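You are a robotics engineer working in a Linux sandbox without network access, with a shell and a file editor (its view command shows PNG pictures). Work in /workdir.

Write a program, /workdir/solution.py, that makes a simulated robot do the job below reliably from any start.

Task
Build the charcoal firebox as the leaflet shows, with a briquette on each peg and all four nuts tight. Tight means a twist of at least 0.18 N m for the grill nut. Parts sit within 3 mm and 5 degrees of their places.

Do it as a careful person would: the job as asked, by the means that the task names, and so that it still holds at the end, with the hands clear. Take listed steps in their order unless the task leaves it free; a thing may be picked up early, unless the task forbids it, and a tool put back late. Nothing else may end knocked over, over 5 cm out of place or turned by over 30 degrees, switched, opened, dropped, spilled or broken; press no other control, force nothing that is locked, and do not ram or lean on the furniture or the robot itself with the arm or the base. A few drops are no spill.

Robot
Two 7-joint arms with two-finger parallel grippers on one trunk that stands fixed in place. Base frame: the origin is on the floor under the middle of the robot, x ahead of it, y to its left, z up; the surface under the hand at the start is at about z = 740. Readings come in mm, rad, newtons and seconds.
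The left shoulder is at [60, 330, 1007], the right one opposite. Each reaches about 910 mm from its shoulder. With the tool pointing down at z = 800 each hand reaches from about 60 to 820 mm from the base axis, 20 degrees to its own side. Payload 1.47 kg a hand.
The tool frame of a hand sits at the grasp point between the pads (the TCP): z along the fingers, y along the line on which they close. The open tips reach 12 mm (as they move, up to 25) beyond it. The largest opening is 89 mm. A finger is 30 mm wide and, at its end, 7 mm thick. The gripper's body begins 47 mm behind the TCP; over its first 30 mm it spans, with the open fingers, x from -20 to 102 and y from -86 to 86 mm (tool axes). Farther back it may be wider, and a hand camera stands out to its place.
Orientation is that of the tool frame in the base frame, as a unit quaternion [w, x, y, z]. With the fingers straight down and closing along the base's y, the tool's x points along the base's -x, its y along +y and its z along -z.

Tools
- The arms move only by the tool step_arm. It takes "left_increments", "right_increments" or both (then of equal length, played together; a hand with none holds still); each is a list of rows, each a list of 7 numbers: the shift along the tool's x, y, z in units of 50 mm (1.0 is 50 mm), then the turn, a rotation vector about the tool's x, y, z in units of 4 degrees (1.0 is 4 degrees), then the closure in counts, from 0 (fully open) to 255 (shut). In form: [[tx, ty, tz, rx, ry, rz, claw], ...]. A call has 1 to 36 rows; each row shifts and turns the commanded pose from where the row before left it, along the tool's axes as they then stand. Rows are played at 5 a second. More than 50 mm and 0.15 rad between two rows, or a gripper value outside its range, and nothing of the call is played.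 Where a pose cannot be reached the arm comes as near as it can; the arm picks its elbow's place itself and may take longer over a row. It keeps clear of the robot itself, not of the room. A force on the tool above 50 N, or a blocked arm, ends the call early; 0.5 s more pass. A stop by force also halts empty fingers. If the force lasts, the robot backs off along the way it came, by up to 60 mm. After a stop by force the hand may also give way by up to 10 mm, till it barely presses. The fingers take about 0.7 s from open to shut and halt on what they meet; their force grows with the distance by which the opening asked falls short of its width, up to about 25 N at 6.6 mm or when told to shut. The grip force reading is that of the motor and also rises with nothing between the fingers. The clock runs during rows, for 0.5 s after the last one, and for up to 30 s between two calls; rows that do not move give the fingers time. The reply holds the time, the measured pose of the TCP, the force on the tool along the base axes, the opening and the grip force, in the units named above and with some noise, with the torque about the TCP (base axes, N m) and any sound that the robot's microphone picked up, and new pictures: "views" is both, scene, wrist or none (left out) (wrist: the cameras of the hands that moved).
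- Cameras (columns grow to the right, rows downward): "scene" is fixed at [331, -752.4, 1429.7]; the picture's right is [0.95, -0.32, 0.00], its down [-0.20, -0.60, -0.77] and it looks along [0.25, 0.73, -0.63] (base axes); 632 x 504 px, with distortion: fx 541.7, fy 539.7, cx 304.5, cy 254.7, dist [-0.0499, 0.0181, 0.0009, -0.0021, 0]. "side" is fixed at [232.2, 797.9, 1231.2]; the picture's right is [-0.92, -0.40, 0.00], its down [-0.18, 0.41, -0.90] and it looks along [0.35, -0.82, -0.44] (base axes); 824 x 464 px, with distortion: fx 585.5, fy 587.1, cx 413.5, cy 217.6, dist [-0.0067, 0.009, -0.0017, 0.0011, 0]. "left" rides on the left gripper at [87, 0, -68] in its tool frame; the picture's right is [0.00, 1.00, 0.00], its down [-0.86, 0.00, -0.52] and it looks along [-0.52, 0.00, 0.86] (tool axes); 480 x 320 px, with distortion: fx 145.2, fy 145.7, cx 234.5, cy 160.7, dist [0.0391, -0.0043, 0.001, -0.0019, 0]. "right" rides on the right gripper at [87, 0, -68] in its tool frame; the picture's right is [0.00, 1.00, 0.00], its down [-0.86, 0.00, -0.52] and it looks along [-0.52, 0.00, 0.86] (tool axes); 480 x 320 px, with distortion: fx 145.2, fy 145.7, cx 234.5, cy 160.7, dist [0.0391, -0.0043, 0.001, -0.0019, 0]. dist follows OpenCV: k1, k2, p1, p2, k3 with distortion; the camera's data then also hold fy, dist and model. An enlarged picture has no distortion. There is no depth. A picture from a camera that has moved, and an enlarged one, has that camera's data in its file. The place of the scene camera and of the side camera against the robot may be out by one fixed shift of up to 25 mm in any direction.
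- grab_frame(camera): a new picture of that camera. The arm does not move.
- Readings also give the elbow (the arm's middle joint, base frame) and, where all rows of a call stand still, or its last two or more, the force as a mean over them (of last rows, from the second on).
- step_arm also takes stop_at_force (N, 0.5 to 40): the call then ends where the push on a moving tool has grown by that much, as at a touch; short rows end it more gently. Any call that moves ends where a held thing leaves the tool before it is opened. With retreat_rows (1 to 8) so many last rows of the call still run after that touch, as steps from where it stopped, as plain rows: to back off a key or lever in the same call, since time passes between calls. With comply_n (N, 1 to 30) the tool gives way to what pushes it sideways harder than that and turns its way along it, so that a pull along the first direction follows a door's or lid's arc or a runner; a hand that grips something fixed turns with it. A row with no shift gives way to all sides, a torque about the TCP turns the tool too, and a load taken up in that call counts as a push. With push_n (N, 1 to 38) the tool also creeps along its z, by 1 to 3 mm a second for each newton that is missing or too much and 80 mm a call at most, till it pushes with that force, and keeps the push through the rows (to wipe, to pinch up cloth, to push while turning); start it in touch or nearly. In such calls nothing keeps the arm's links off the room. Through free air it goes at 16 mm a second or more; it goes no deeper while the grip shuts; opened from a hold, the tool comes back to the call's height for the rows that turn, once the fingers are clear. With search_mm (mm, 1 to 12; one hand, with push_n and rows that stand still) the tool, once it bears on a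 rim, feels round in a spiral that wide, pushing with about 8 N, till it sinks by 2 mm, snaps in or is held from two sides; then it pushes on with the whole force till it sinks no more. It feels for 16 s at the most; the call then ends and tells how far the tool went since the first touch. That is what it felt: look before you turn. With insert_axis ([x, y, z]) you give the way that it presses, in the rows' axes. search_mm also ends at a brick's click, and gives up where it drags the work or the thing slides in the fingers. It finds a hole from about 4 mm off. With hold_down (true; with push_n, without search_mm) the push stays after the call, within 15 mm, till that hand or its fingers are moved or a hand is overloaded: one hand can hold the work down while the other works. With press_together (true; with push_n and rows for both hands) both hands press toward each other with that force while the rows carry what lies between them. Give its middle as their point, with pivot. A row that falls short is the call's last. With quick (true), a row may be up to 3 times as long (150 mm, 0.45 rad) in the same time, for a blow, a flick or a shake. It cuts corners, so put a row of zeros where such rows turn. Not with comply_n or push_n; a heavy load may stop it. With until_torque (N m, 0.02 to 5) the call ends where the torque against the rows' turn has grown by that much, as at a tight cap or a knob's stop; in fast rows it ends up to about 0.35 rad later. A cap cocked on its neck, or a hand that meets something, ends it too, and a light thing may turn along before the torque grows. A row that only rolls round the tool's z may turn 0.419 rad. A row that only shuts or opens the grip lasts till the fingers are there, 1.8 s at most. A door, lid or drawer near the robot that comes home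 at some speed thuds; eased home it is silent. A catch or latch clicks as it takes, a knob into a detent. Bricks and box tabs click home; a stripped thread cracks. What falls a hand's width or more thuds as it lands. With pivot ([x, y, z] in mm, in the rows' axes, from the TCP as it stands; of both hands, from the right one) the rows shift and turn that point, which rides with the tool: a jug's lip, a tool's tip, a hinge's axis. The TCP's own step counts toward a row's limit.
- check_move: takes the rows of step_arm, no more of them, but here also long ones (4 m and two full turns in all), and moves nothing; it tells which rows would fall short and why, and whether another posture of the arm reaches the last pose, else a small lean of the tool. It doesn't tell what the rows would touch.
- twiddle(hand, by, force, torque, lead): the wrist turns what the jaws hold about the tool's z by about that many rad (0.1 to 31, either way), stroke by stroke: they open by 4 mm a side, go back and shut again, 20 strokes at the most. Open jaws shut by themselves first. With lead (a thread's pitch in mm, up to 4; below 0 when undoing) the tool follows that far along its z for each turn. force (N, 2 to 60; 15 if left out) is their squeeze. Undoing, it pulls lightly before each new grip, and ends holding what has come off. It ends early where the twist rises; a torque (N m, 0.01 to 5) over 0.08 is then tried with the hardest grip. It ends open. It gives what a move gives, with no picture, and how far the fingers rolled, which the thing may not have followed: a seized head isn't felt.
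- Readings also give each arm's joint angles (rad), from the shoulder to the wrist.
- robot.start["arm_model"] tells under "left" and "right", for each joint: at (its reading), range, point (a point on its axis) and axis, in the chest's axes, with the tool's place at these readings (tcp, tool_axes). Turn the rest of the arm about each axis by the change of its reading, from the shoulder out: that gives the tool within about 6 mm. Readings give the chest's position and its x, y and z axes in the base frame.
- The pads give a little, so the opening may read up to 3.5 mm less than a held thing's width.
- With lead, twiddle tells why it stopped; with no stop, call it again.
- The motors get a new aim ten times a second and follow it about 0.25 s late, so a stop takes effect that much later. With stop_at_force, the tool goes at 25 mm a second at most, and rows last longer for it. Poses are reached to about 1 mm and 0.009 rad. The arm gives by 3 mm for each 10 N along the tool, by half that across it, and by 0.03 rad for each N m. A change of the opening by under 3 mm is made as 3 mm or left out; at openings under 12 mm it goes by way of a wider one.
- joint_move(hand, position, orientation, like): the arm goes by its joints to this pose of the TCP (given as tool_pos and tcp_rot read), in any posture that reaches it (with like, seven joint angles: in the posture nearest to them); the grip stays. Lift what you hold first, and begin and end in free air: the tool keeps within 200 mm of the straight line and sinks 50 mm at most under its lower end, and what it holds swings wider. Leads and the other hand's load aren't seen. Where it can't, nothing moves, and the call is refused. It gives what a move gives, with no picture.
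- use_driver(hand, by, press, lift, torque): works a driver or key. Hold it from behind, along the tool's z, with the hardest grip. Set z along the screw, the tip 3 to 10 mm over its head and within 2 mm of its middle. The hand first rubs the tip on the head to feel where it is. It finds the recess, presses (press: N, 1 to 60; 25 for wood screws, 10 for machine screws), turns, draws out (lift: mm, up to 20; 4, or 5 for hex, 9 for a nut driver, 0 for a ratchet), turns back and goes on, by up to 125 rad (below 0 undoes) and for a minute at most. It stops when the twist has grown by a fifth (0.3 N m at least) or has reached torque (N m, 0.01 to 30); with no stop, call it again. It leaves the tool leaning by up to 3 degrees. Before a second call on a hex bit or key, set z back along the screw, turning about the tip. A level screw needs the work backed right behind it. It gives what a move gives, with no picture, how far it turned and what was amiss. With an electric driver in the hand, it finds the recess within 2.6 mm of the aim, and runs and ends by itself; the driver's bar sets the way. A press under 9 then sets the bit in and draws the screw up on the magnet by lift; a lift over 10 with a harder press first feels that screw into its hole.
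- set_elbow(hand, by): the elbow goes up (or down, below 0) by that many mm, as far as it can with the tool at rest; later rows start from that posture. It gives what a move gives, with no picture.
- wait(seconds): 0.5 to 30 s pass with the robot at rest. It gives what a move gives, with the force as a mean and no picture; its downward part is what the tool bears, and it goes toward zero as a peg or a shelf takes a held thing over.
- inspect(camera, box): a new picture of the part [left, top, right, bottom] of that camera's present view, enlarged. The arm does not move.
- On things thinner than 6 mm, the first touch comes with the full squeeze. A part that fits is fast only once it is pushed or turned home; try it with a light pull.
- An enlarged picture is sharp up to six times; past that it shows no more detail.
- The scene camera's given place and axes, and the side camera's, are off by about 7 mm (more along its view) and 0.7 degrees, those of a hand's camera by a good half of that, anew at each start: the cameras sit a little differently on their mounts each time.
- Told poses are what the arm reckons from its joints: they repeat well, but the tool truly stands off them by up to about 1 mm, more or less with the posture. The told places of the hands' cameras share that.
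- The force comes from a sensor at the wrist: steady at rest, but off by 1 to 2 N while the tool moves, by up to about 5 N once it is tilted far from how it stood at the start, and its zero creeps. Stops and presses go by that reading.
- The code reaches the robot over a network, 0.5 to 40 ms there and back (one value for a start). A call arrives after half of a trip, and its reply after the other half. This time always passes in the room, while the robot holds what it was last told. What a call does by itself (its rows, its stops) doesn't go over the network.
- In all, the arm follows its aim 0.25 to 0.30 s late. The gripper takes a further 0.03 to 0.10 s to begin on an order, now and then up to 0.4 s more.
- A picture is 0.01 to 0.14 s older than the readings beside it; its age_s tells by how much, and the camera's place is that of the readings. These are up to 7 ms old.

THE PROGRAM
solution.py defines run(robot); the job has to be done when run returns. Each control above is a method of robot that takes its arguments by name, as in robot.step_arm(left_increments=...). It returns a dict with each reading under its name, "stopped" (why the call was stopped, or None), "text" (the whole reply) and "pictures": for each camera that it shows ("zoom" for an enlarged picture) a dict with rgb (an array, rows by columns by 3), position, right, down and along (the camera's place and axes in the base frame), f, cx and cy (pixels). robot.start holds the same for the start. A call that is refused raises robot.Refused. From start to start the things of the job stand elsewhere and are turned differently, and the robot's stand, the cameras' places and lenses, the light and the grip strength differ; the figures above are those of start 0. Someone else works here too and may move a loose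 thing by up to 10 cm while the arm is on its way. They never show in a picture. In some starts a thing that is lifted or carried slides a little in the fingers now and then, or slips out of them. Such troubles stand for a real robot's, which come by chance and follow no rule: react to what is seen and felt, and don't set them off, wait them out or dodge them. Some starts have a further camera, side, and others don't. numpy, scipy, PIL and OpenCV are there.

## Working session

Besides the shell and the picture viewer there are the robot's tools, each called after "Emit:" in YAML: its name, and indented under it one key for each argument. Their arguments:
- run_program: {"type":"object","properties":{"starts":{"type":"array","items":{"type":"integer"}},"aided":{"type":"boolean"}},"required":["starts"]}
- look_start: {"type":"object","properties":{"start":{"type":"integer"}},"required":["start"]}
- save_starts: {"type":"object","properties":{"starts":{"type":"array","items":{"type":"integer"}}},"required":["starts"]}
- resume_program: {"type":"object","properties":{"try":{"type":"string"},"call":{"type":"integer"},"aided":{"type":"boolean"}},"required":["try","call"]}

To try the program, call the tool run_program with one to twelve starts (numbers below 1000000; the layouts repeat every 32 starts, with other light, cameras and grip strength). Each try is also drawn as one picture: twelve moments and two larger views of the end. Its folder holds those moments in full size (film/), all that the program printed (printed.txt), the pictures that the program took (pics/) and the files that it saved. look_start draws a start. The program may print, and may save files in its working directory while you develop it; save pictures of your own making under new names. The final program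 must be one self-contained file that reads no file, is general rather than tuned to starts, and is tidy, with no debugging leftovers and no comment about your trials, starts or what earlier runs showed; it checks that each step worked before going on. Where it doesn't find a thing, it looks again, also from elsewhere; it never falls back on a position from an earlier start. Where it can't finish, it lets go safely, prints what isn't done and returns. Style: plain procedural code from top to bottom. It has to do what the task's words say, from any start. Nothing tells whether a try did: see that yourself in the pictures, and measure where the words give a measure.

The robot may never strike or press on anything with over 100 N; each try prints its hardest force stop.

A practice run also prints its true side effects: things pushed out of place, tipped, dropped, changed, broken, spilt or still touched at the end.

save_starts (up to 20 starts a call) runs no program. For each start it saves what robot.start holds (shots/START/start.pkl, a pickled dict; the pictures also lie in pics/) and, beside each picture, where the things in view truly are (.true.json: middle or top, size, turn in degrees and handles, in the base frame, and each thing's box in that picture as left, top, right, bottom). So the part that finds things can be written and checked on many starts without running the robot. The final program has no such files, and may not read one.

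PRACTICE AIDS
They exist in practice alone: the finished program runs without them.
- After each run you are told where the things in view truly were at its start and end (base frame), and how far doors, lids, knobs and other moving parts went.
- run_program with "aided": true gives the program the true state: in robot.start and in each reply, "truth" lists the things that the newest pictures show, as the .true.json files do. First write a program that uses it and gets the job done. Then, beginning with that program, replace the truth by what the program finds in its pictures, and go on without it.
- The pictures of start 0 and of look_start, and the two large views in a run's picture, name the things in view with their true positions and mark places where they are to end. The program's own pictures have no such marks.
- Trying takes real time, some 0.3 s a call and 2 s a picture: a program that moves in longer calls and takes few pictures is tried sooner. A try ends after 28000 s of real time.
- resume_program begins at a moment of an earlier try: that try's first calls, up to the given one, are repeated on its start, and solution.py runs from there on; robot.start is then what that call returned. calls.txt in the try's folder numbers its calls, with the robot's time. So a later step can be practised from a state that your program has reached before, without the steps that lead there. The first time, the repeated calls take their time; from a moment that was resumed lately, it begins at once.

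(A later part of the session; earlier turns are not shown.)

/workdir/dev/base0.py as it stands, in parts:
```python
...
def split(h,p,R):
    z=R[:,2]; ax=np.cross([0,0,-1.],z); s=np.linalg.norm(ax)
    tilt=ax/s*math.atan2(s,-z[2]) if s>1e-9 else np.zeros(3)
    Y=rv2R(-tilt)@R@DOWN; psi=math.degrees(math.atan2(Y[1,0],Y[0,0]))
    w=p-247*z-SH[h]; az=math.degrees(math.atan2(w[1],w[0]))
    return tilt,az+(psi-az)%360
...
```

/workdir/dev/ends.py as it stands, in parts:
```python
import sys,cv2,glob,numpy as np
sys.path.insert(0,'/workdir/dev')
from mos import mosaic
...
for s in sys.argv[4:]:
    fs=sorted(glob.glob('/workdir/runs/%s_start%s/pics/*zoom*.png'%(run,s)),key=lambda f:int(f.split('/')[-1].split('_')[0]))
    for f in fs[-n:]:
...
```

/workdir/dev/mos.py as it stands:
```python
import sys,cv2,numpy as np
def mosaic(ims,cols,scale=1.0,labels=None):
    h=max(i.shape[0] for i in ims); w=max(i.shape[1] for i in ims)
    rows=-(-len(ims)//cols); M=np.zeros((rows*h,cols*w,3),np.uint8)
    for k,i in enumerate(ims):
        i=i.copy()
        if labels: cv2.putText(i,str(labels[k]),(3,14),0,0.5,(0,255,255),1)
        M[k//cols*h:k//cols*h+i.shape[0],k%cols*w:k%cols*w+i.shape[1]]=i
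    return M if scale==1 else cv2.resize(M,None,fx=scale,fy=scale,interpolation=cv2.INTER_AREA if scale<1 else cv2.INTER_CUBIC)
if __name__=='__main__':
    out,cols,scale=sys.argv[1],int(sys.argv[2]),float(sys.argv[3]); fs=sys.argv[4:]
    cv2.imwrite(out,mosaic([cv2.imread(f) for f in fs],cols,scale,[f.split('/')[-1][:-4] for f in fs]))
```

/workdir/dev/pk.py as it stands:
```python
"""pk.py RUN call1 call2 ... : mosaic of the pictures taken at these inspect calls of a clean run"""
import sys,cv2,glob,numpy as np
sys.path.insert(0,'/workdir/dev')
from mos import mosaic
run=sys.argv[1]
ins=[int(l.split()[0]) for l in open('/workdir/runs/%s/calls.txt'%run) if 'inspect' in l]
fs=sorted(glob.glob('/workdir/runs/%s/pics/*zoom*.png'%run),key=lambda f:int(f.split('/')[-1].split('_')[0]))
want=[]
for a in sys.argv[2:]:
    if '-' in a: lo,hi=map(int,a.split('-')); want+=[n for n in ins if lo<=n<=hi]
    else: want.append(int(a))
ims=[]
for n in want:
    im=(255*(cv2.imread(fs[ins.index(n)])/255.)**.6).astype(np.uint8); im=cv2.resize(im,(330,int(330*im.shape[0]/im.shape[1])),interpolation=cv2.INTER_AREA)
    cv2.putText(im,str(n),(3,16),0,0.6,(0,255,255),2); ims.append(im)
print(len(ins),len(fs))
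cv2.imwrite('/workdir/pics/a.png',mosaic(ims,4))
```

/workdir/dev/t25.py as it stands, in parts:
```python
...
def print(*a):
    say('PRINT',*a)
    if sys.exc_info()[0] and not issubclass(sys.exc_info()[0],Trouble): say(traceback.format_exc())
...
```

View /workdir/pics/e1.png

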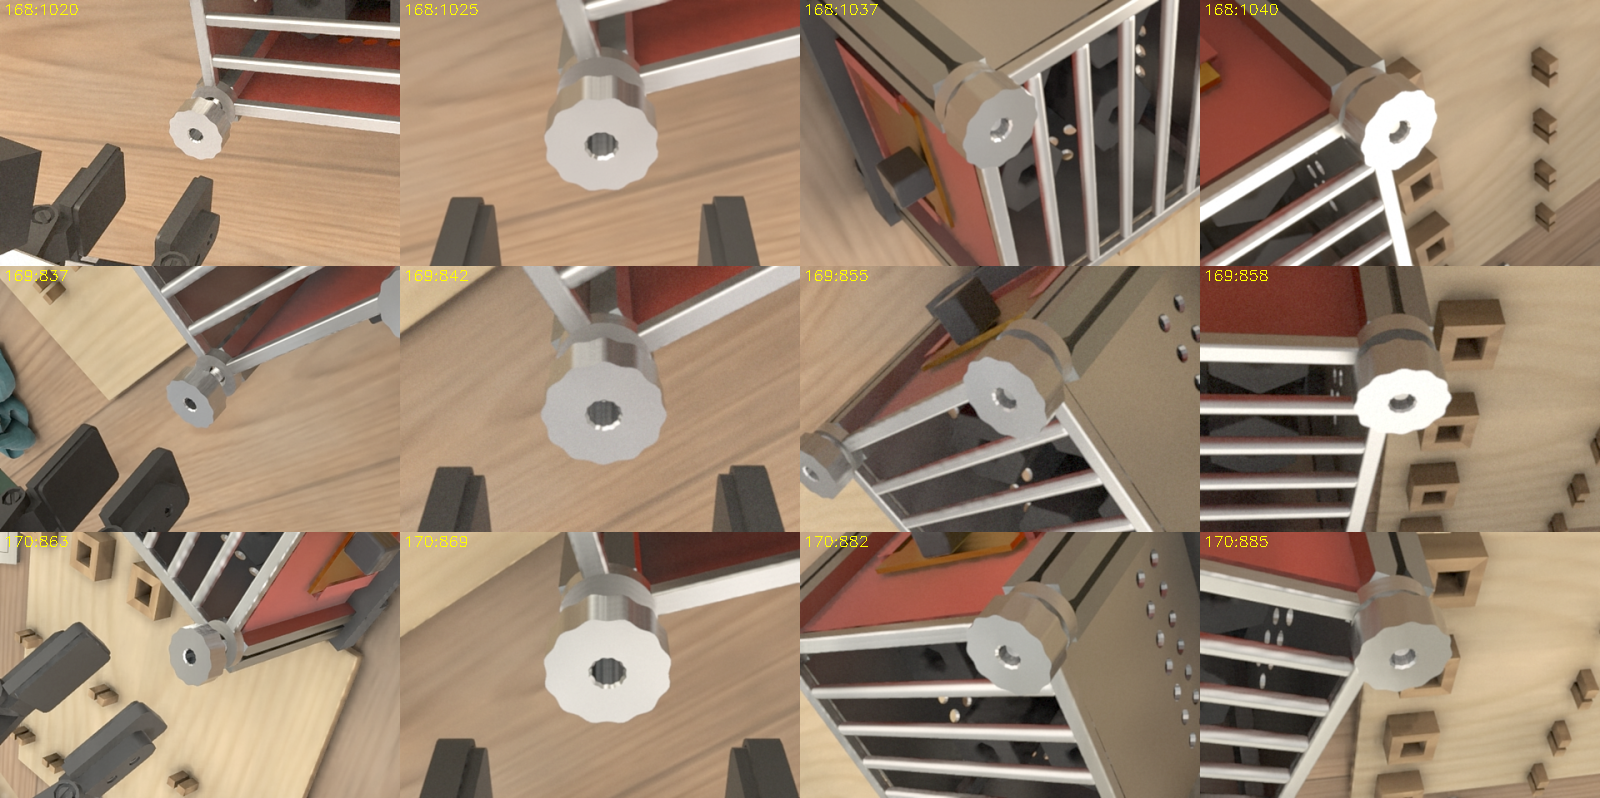

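```bash
cd /workdir && sed -n 2214,2262p solution.py && cat > dev/nuts.py <<'EOF'
import sys,cv2,glob,numpy as np
sys.path.insert(0,'/workdir/dev')
from mos import mosaic
run=sys.argv[1]; out=sys.argv[2]
ims=[];labels=[]
for s in sys.argv[3:]:
    d='/workdir/runs/%s_start%s'%(run,s)
    calls=[(int(l.split()[0]),l.split()[3]) for l in open(d+'/calls.txt') if l.split() and l.split()[0].isdigit()]
    ins=[n for n,c in calls if c=='inspect']
    fs=sorted(glob.glob(d+'/pics/*zoom*.png'),key=lambda f:int(f.split('/')[-1].split('_')[0]))
    ends=[n for k,(n,c) in enumerate(calls) if c=='twiddle' and calls[k+1][1]!='twiddle']
    print(s,len(ins),len(fs),'twiddle series end at',ends)
    for e in ends:
        for n in [m for m in ins if m>e][:2]:
            im=(255*(cv2.imread(fs[ins.index(n)])/255.)**.8).astype(np.uint8)
            h,w=im.shape[:2]; im=im[h//8:h-h//8,w//4:w-w//4]
            ims.append(cv2.resize(im,(200,200),interpolation=cv2.INTER_AREA)); labels.append('%s:%d'%(s,n))
cv2.imwrite(out,mosaic(ims,8,1,labels))
EOF
python dev/nuts.py 059 pics/e1.png 168 169 170 171 172; python dev/nuts.py 059 pics/e2.png 173 174 175 176 177
```

```text
def screw_down(hand):
    """Turns the nut between the open fingers till it is tight; returns whether the twist was reached."""
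    for lead in (PITCH, PITCH, PITCH, 0.0):
        reply = command("twiddle", hand=hand, by=14.0, lead=lead, torque=TIGHT, force=60.0 if lead == 0 else 15.0)
        if "torque" in (reply["stopped"] or ""):
            command("twiddle", hand=hand, by=1.2, torque=1.3 * TIGHT, force=60.0)
            return True
    return False


def side_views(hand, part):
    """Pictures of a part on the hearth from two sides."""
    toward_arm = heading(LINK[hand] - centre(part))
    slant = 50 if part["name"] == "nut" else 35
    return views_of(hand, part, [direction(toward_arm + a, slant) for a in (-45, 45)], 180 + 1.5 * part["radius"])


def tighten(nut):
    """Screws down a nut that is set on its stud, and looks whether it went all the way."""
    home = shifted(nut["place"], -THREAD * UP)
    way = grips(25.5, ACROSS, (0, 0, 9), (0,), (5.5,))[0]
    upright = options_at(nut, hearth(), shifted(home, (nut["sits"] - home)[:3, 3]), HOVER)
    choices = [(cost + np.linalg.norm(tool(hand)[:3, 3] - centre(nut)) / 20, hand, option["pose"])
               for hand in HANDS for cost, option in ranked(hand, way["holding"], upright)]
    if not choices:
        raise Trouble("no hand gets at the nut")
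    _, hand, nut["pose"] = min(choices, key=lambda choice: choice[0])
    park(OTHER[hand])
    set_opening(hand, 36)
    reach_for(hand, nut, way)
    twisted = screw_down(hand)
    back_off(hand, HOVER)
    pictures = side_views(hand, nut)
    poses = best_poses(nut, [hearth()["pose"] @ home], grid(0.8, 3, 3, 8), pictures, 0.8)
    refine(nut, doubt(1.0, 0.2), poses, pictures)
    nut["sits"] = inverse(hearth()["pose"]) @ nut["pose"]
    locate(hearth(), [nut], pictures, hand)
    if not twisted or abs(nut["sits"][2, 3] - home[2, 3]) > 2.7:
        raise Trouble("a nut is not tight yet")
    nut["tight"] = True


# ---------------------------------------------------------------- the job

STATIONS = [((470, 470), (480, -90)), ((730, 450), (740, -100)), ((730, 180), (760, -370)), ((470, 180), (480, -370))]
SURVEYS = [(vec(0, 0), 1140.0), (vec(-70, 60), 1100.0), (vec(-30, -70), 1170.0)]
HANDY = 525.0   # with the hearth so far ahead, a hand that points straight down reaches all of it
HOOK_OPENING, HOOK_GAP = 60.0, 7.0

168 212 212 twiddle series end at [825, 875, 925, 970]
169 200 200 twiddle series end at [647, 695, 741, 790]
170 201 201 twiddle series end at [666, 717, 764, 817]
171 193 193 twiddle series end at [629, 681, 731, 782]
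172 217 217 twiddle series end at [818, 868, 917, 966]
173 213 213 twiddle series end at [701, 745, 810, 870]
174 193 193 twiddle series end at [655, 702, 749, 795]
175 216 216 twiddle series end at [723, 774, 824, 871]
176 597 597 twiddle series end at [1503, 1549, 1611, 1668]
177 203 203 twiddle series end at [666, 718, 765, 823]
```

View /workdir/pics/e1.png

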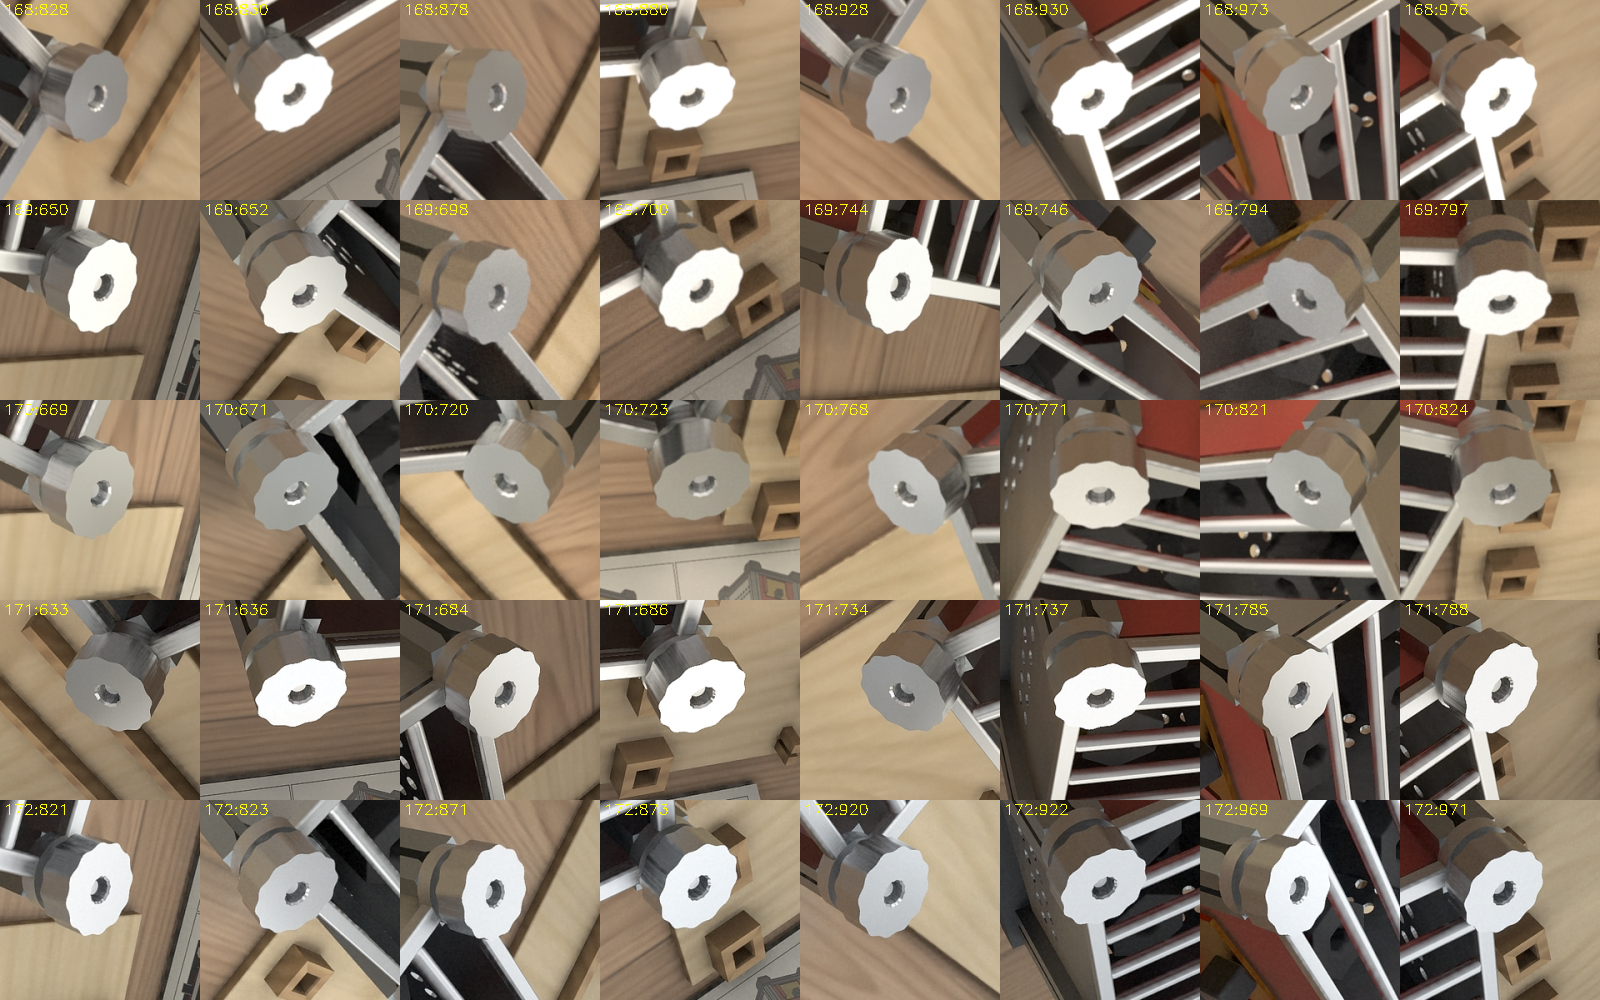

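View /workdir/pics/e2.png

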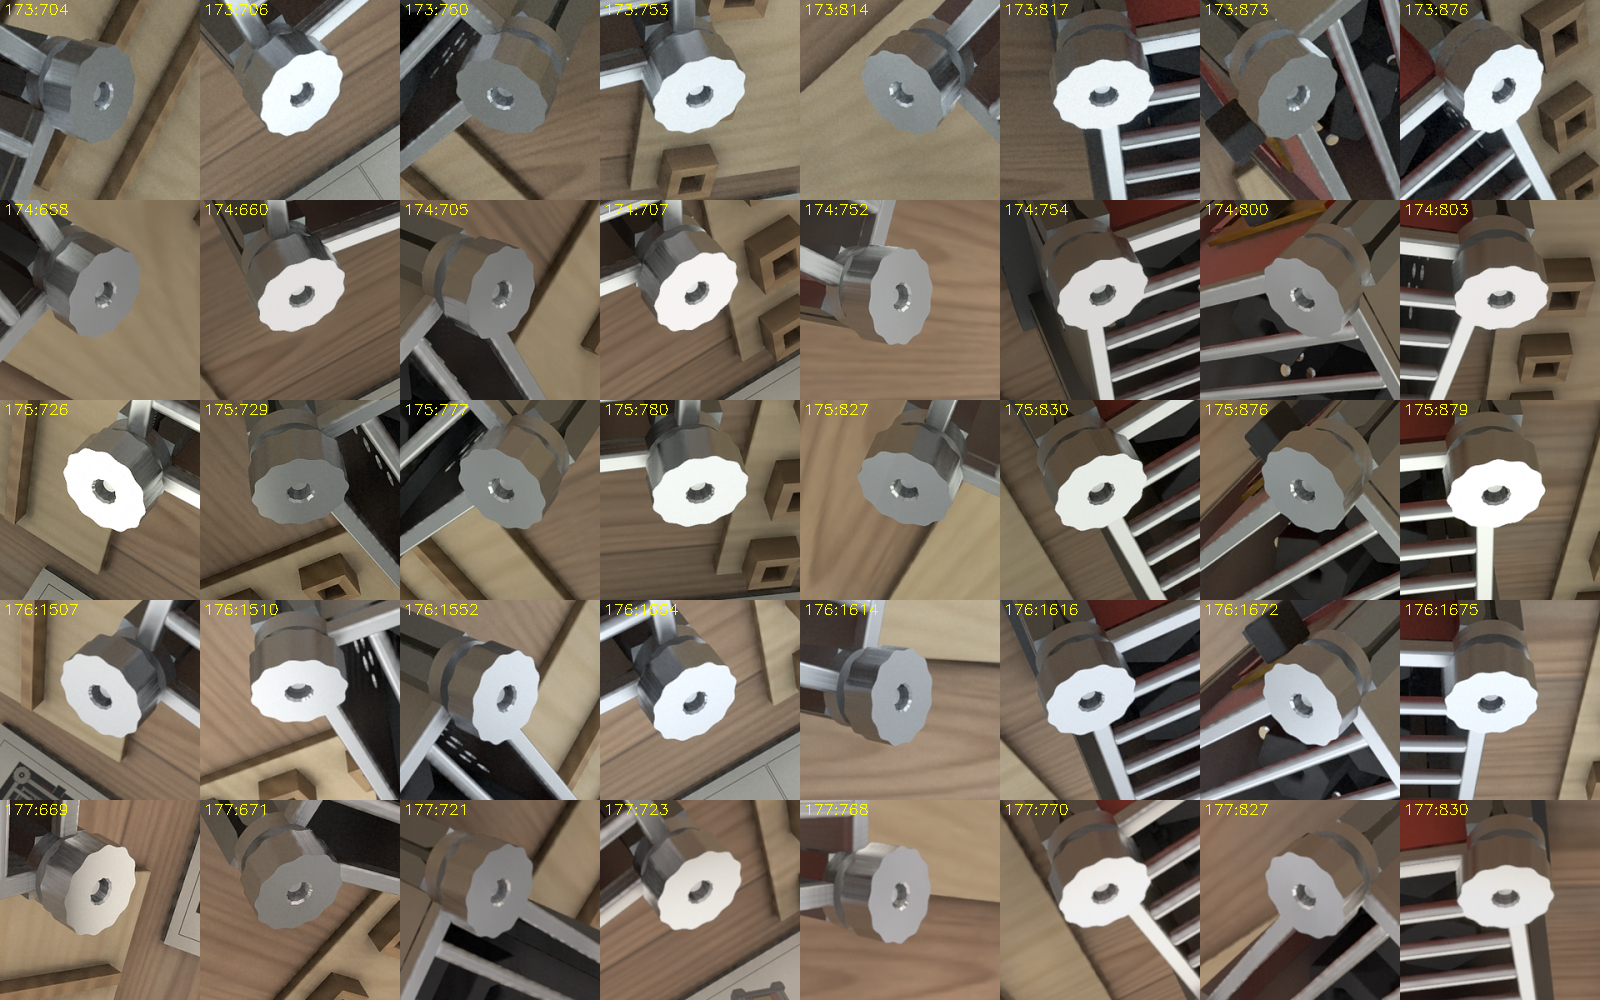

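```bash
cd /workdir && python - <<'EOF'
import sys,cv2,glob,numpy as np
sys.path.insert(0,'dev')
from mos import mosaic
ims=[];lab=[]
for s in range(168,178):
    f=sorted(glob.glob('runs/059_start%d/film/11_*'%s))[0]
    im=cv2.imread(f); im=(255*(im/255.)**.75).astype(np.uint8)
    ims.append(im[:,68:572]);lab.append(s)
cv2.imwrite('pics/e1.png',mosaic(ims,4,1,lab))
# the last wide close-ups of the grill on the firebox (before the first nut)
ims=[];lab=[]
for s in range(168,178):
    d='runs/059_start%d'%s
    fs=sorted(glob.glob(d+'/pics/*zoom*.png'),key=lambda f:int(f.split('/')[-1].split('_')[0]))
    calls=[(int(l.split()[0]),l.split()[3]) for l in open(d+'/calls.txt') if l.split() and l.split()[0].isdigit()]
    ins=[n for n,c in calls if c=='inspect']
    ends=[n for k,(n,c) in enumerate(calls) if c=='twiddle' and calls[k+1][1]!='twiddle']
    for n in ([m for m in ins if m>ends[2]][1],[m for m in ins if m>ends[3]][0]):
        im=(255*(cv2.imread(fs[ins.index(n)])/255.)**.7).astype(np.uint8)
        ims.append(cv2.resize(im,(400,266),interpolation=cv2.INTER_AREA));lab.append('%d:%d'%(s,n))
cv2.imwrite('pics/e2.png',mosaic(ims,4,1,lab))
EOF
```

```text
(no output)
```

View /workdir/pics/e1.png

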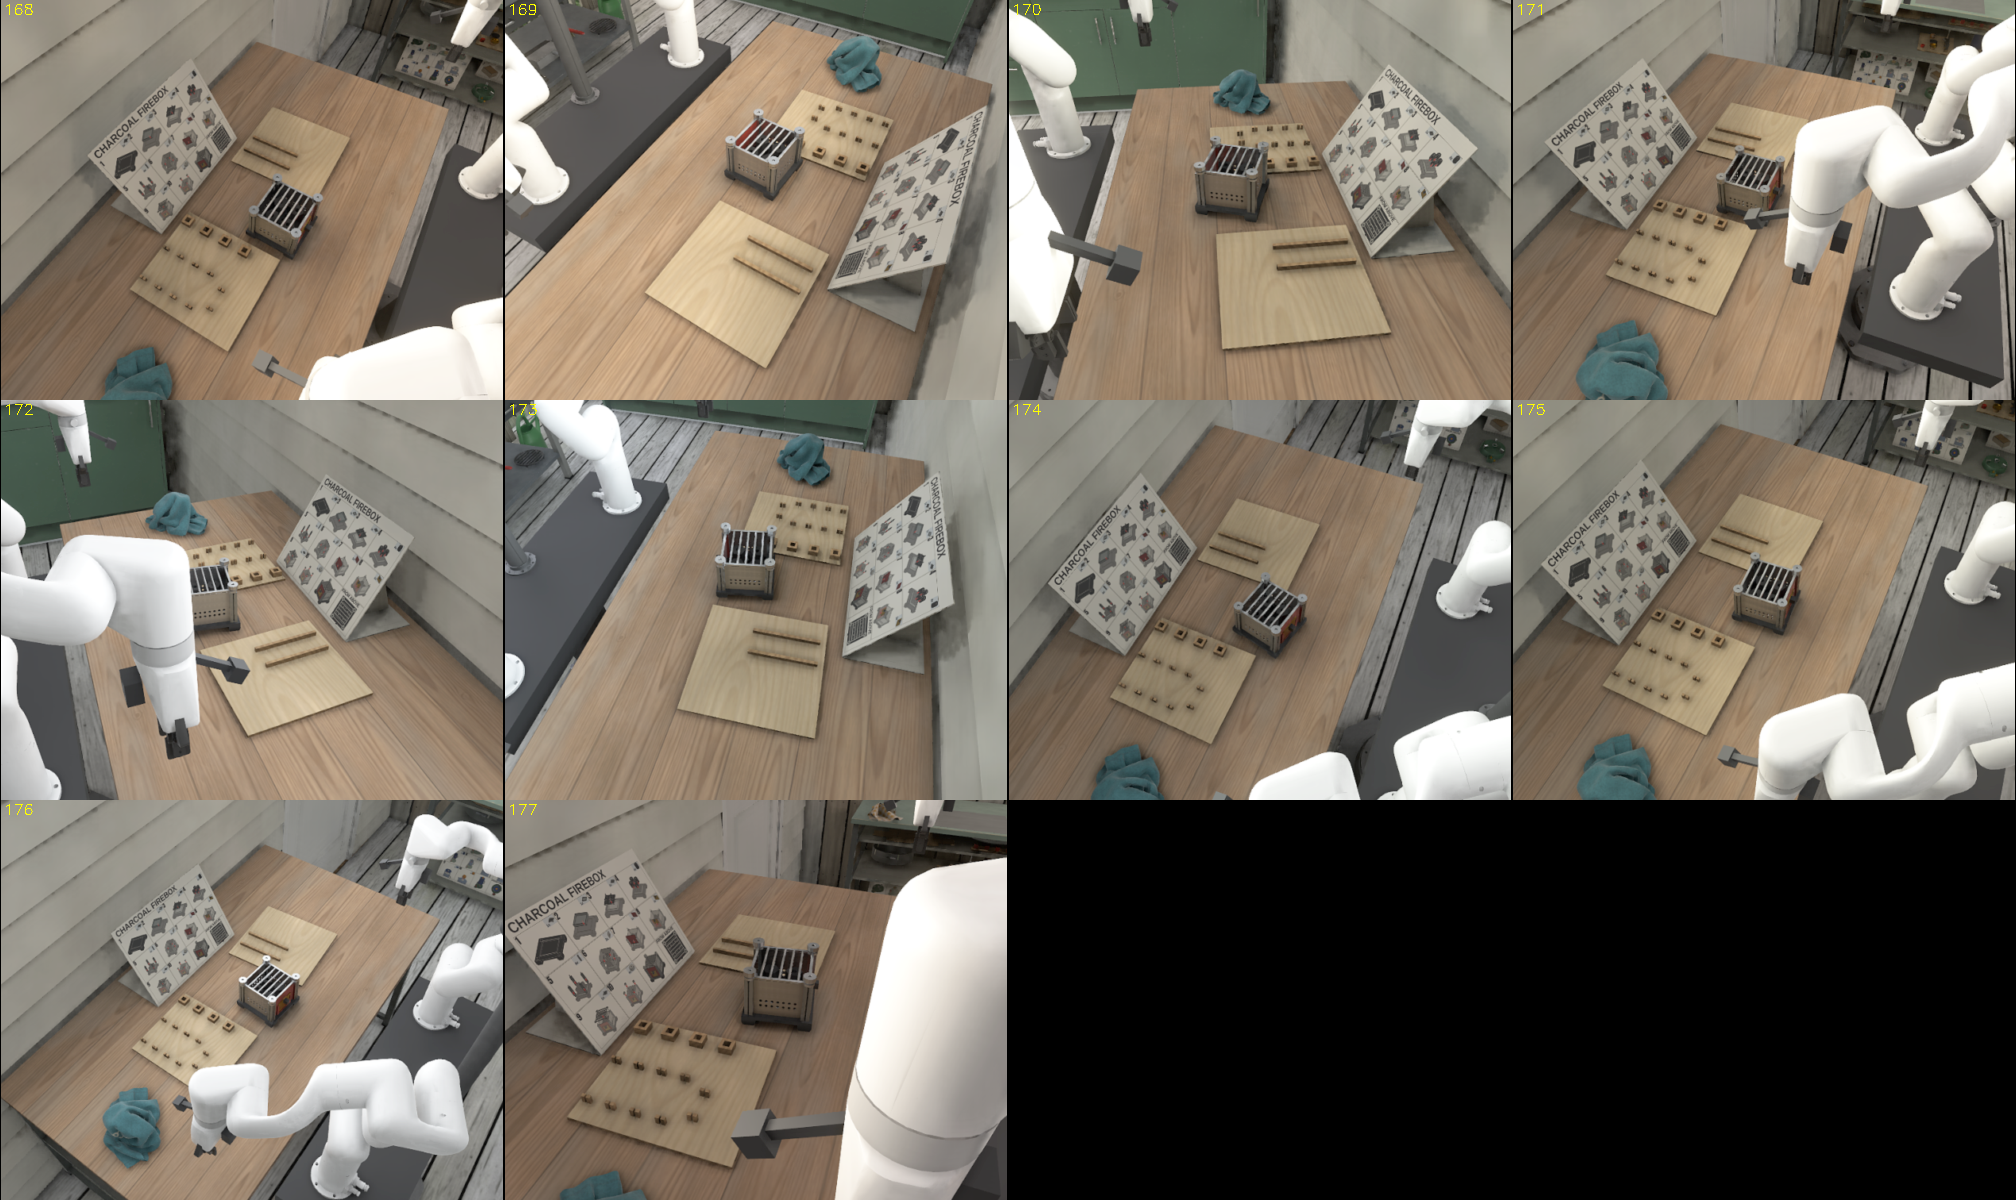

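View /workdir/pics/e2.png

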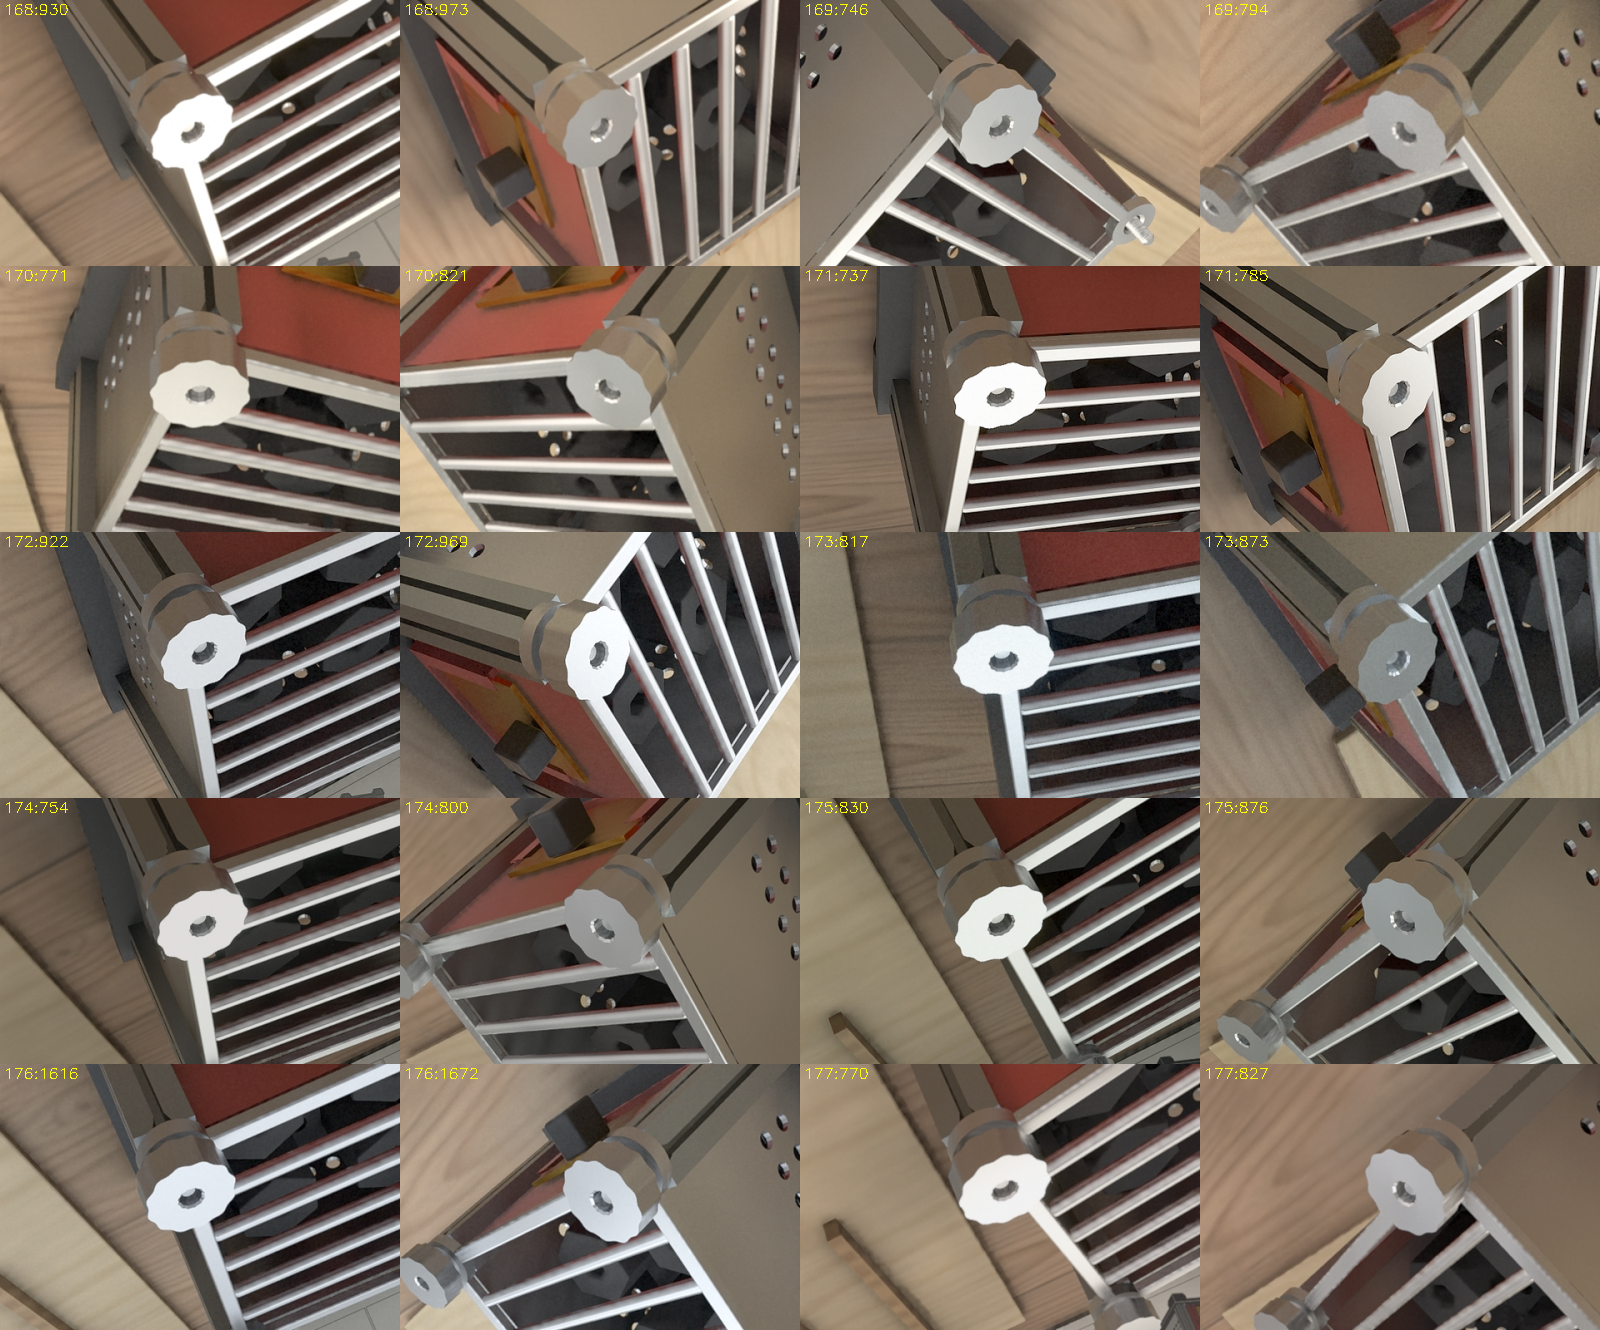

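```bash
cd /workdir && python dev/pk.py 059_start177 560-625 790-830; grep -nE "open\(|pickle|imwrite|truth|np\.load|np\.save|TODO|debug|start [0-9]|run [0-9]" solution.py; grep -nE "^(import|from) |print\(|^TIGHT|TIGHT =" solution.py; python -m py_compile solution.py && echo compiles; for s in $(seq 168 177); do cmp solution.py runs/059_start$s/solution.py || echo differs $s; done; sed -n 2455,2518p solution.py
```

```text
203 203
6:import contextlib
7:import itertools
8:import math
10:import cv2
11:import numpy as np
12:from scipy.linalg import block_diag
13:from scipy.spatial.transform import Rotation
1983:PITCH, TIGHT = 1.0, 0.2
2360:            print(f"Looking again, as {loss.args[0]}.")
2364:            print(f"Trying again, as {trouble}.")
2516:        print(f"Not done: {', '.join(name for name, _ in steps_left())}.")
2518:        print("The firebox is built and its four nuts are tight.")
compiles
def part_at(name, place):
    """The part that is built in at this place, or None."""
    return next((part for part in built() if part["name"] == name
                 and np.allclose(*[apply(T, part["middle"]) for T in (part["place"], place)])), None)


def steps_left():
    parts = [part_at(name, place) for name, place in STEPS]
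    return [step for step, part in zip(STEPS, parts) if not part or part["name"] == "nut" and "tight" not in part]


def advance(name, place):
    """Does the next thing that this step needs."""
    if part_at(name, place):
        tighten(part_at(name, place))
        return
    if not loose(name):
        look_everywhere(name, centre(hearth()))
        return
    fallen_in = [part for part in loose(name) if np.linalg.norm((centre(part) - centre(hearth()))[:2]) < 95]
    parts = fallen_in or sorted(loose(name), key=lambda part: centre(part)[0])
    goals = options_at(parts[0], hearth(), place, ENTRY[name] + APPROACH)
    part = next((part for part in parts if misfit(part, hearth()["pose"] @ place)[0] < 10), None)
    if part and check_seat(nearer_hand(part), part, hearth(), place, side_views(nearer_hand(part), part)):
        return
    if name == "slide" and any(clear_away(zone_around(corners(stand), 18.0), loose("briquette", "nut"))
                               for stand in named("slide's stand")):
        return
    part = part or next((part for part in parts if next_move(part, goals)), parts[0])
    if not move(part, goals):
        work_free(part)


def do_step(name, place):
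    """Works at one step of the leaflet, afresh after each mishap; returns whether it got done."""
    SETBACKS.clear()
    for _ in range(6):
        if free_pull() is not None:
            attempt(draw_hearth_near)
    for tries in range(1, 16):
        attempt(advance, name, place)
        if not steps_left() or steps_left()[0][1] is not place:
            return True
        if tries % 5 == 0:
            attempt(look_everywhere, name, centre(hearth()))
    return False


def run(robot):
    chest = vec(*robot.start["chest position"])
    LINK.update(robot=robot, left=chest + (60, 330, 0), right=chest + (60, -330, 0), lenses=robot.start["pictures"])
    READING.update(robot.start)
    CLAW.update(left=0.0, right=0.0)
    if any(attempt(take_stock, *manner) for manner in SURVEYS):
        while steps_left() and do_step(*steps_left()[0]):
            pass
    for hand in list(HELD):
        attempt(lay_down, hand)
    for hand in HANDS:
        attempt(park, hand)
    if steps_left():
        print(f"Not done: {', '.join(name for name, _ in steps_left())}.")
    else:
        print("The firebox is built and its four nuts are tight.")
```

View /workdir/pics/a.png

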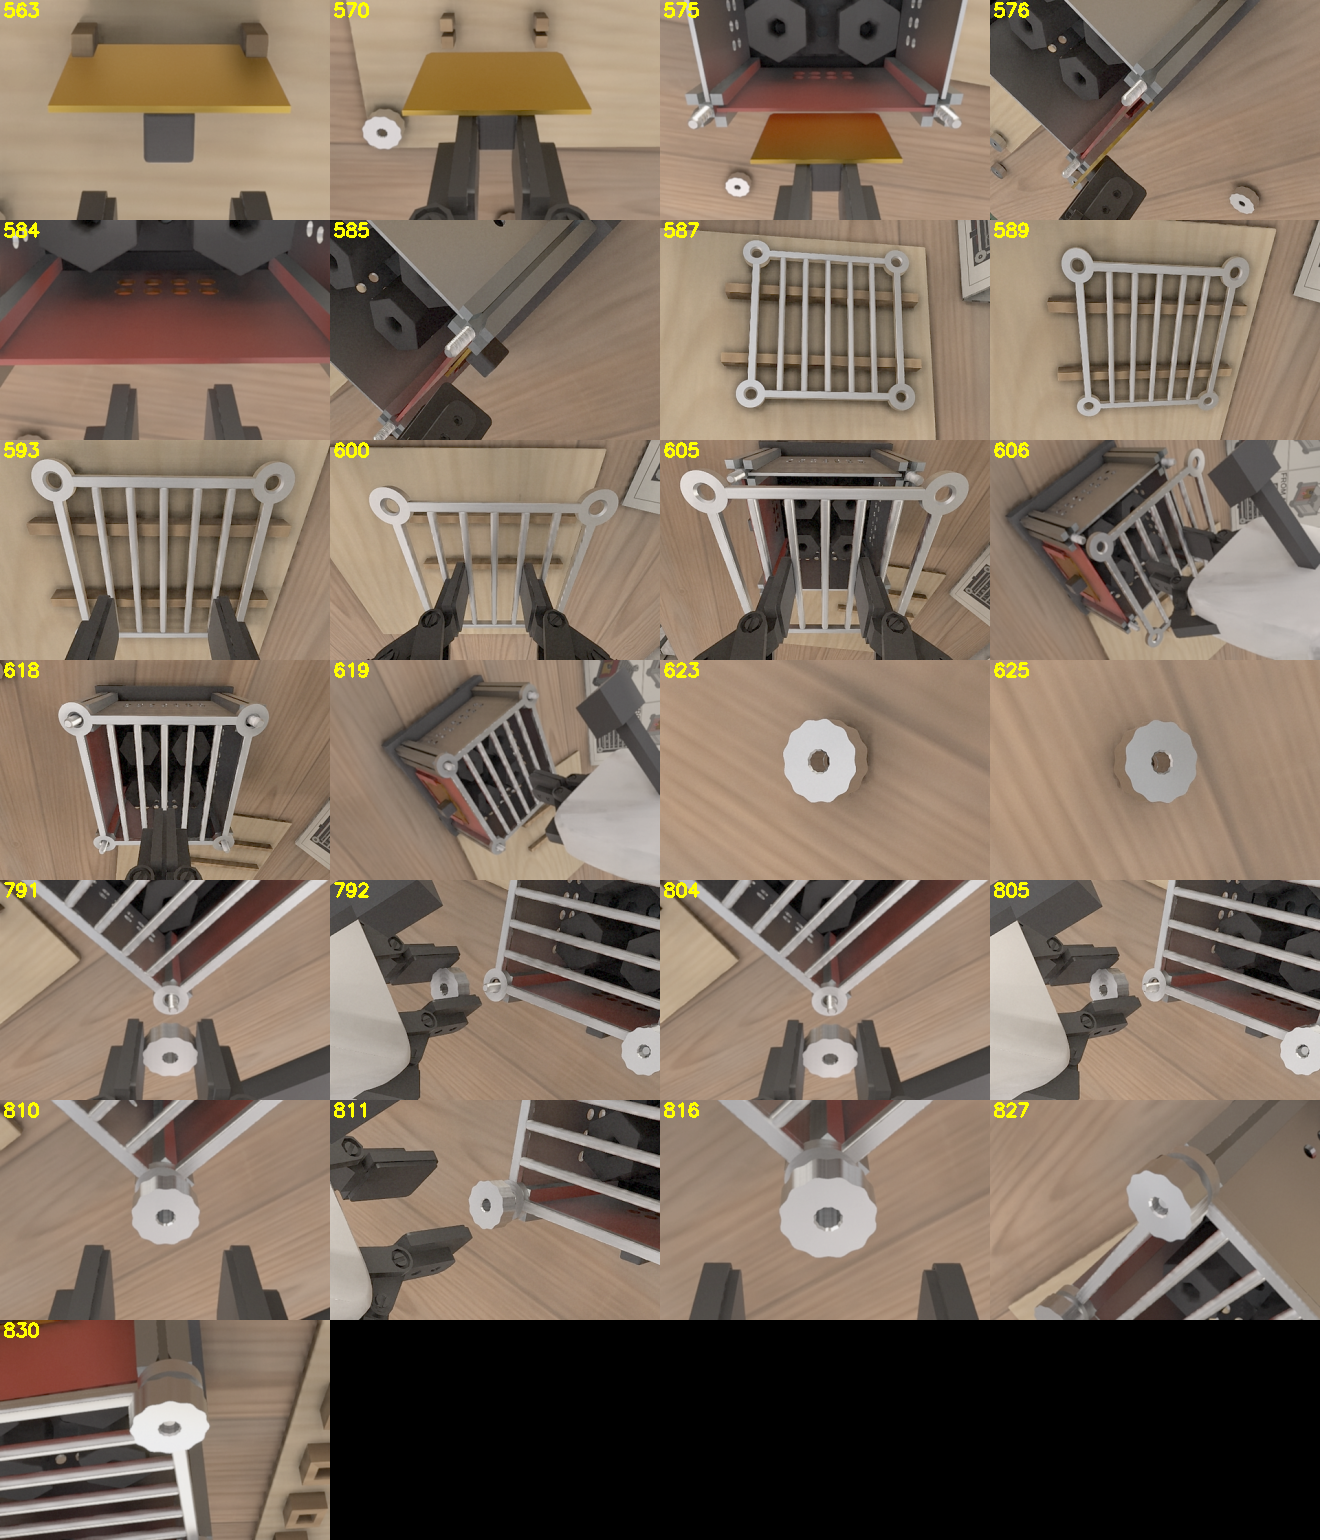

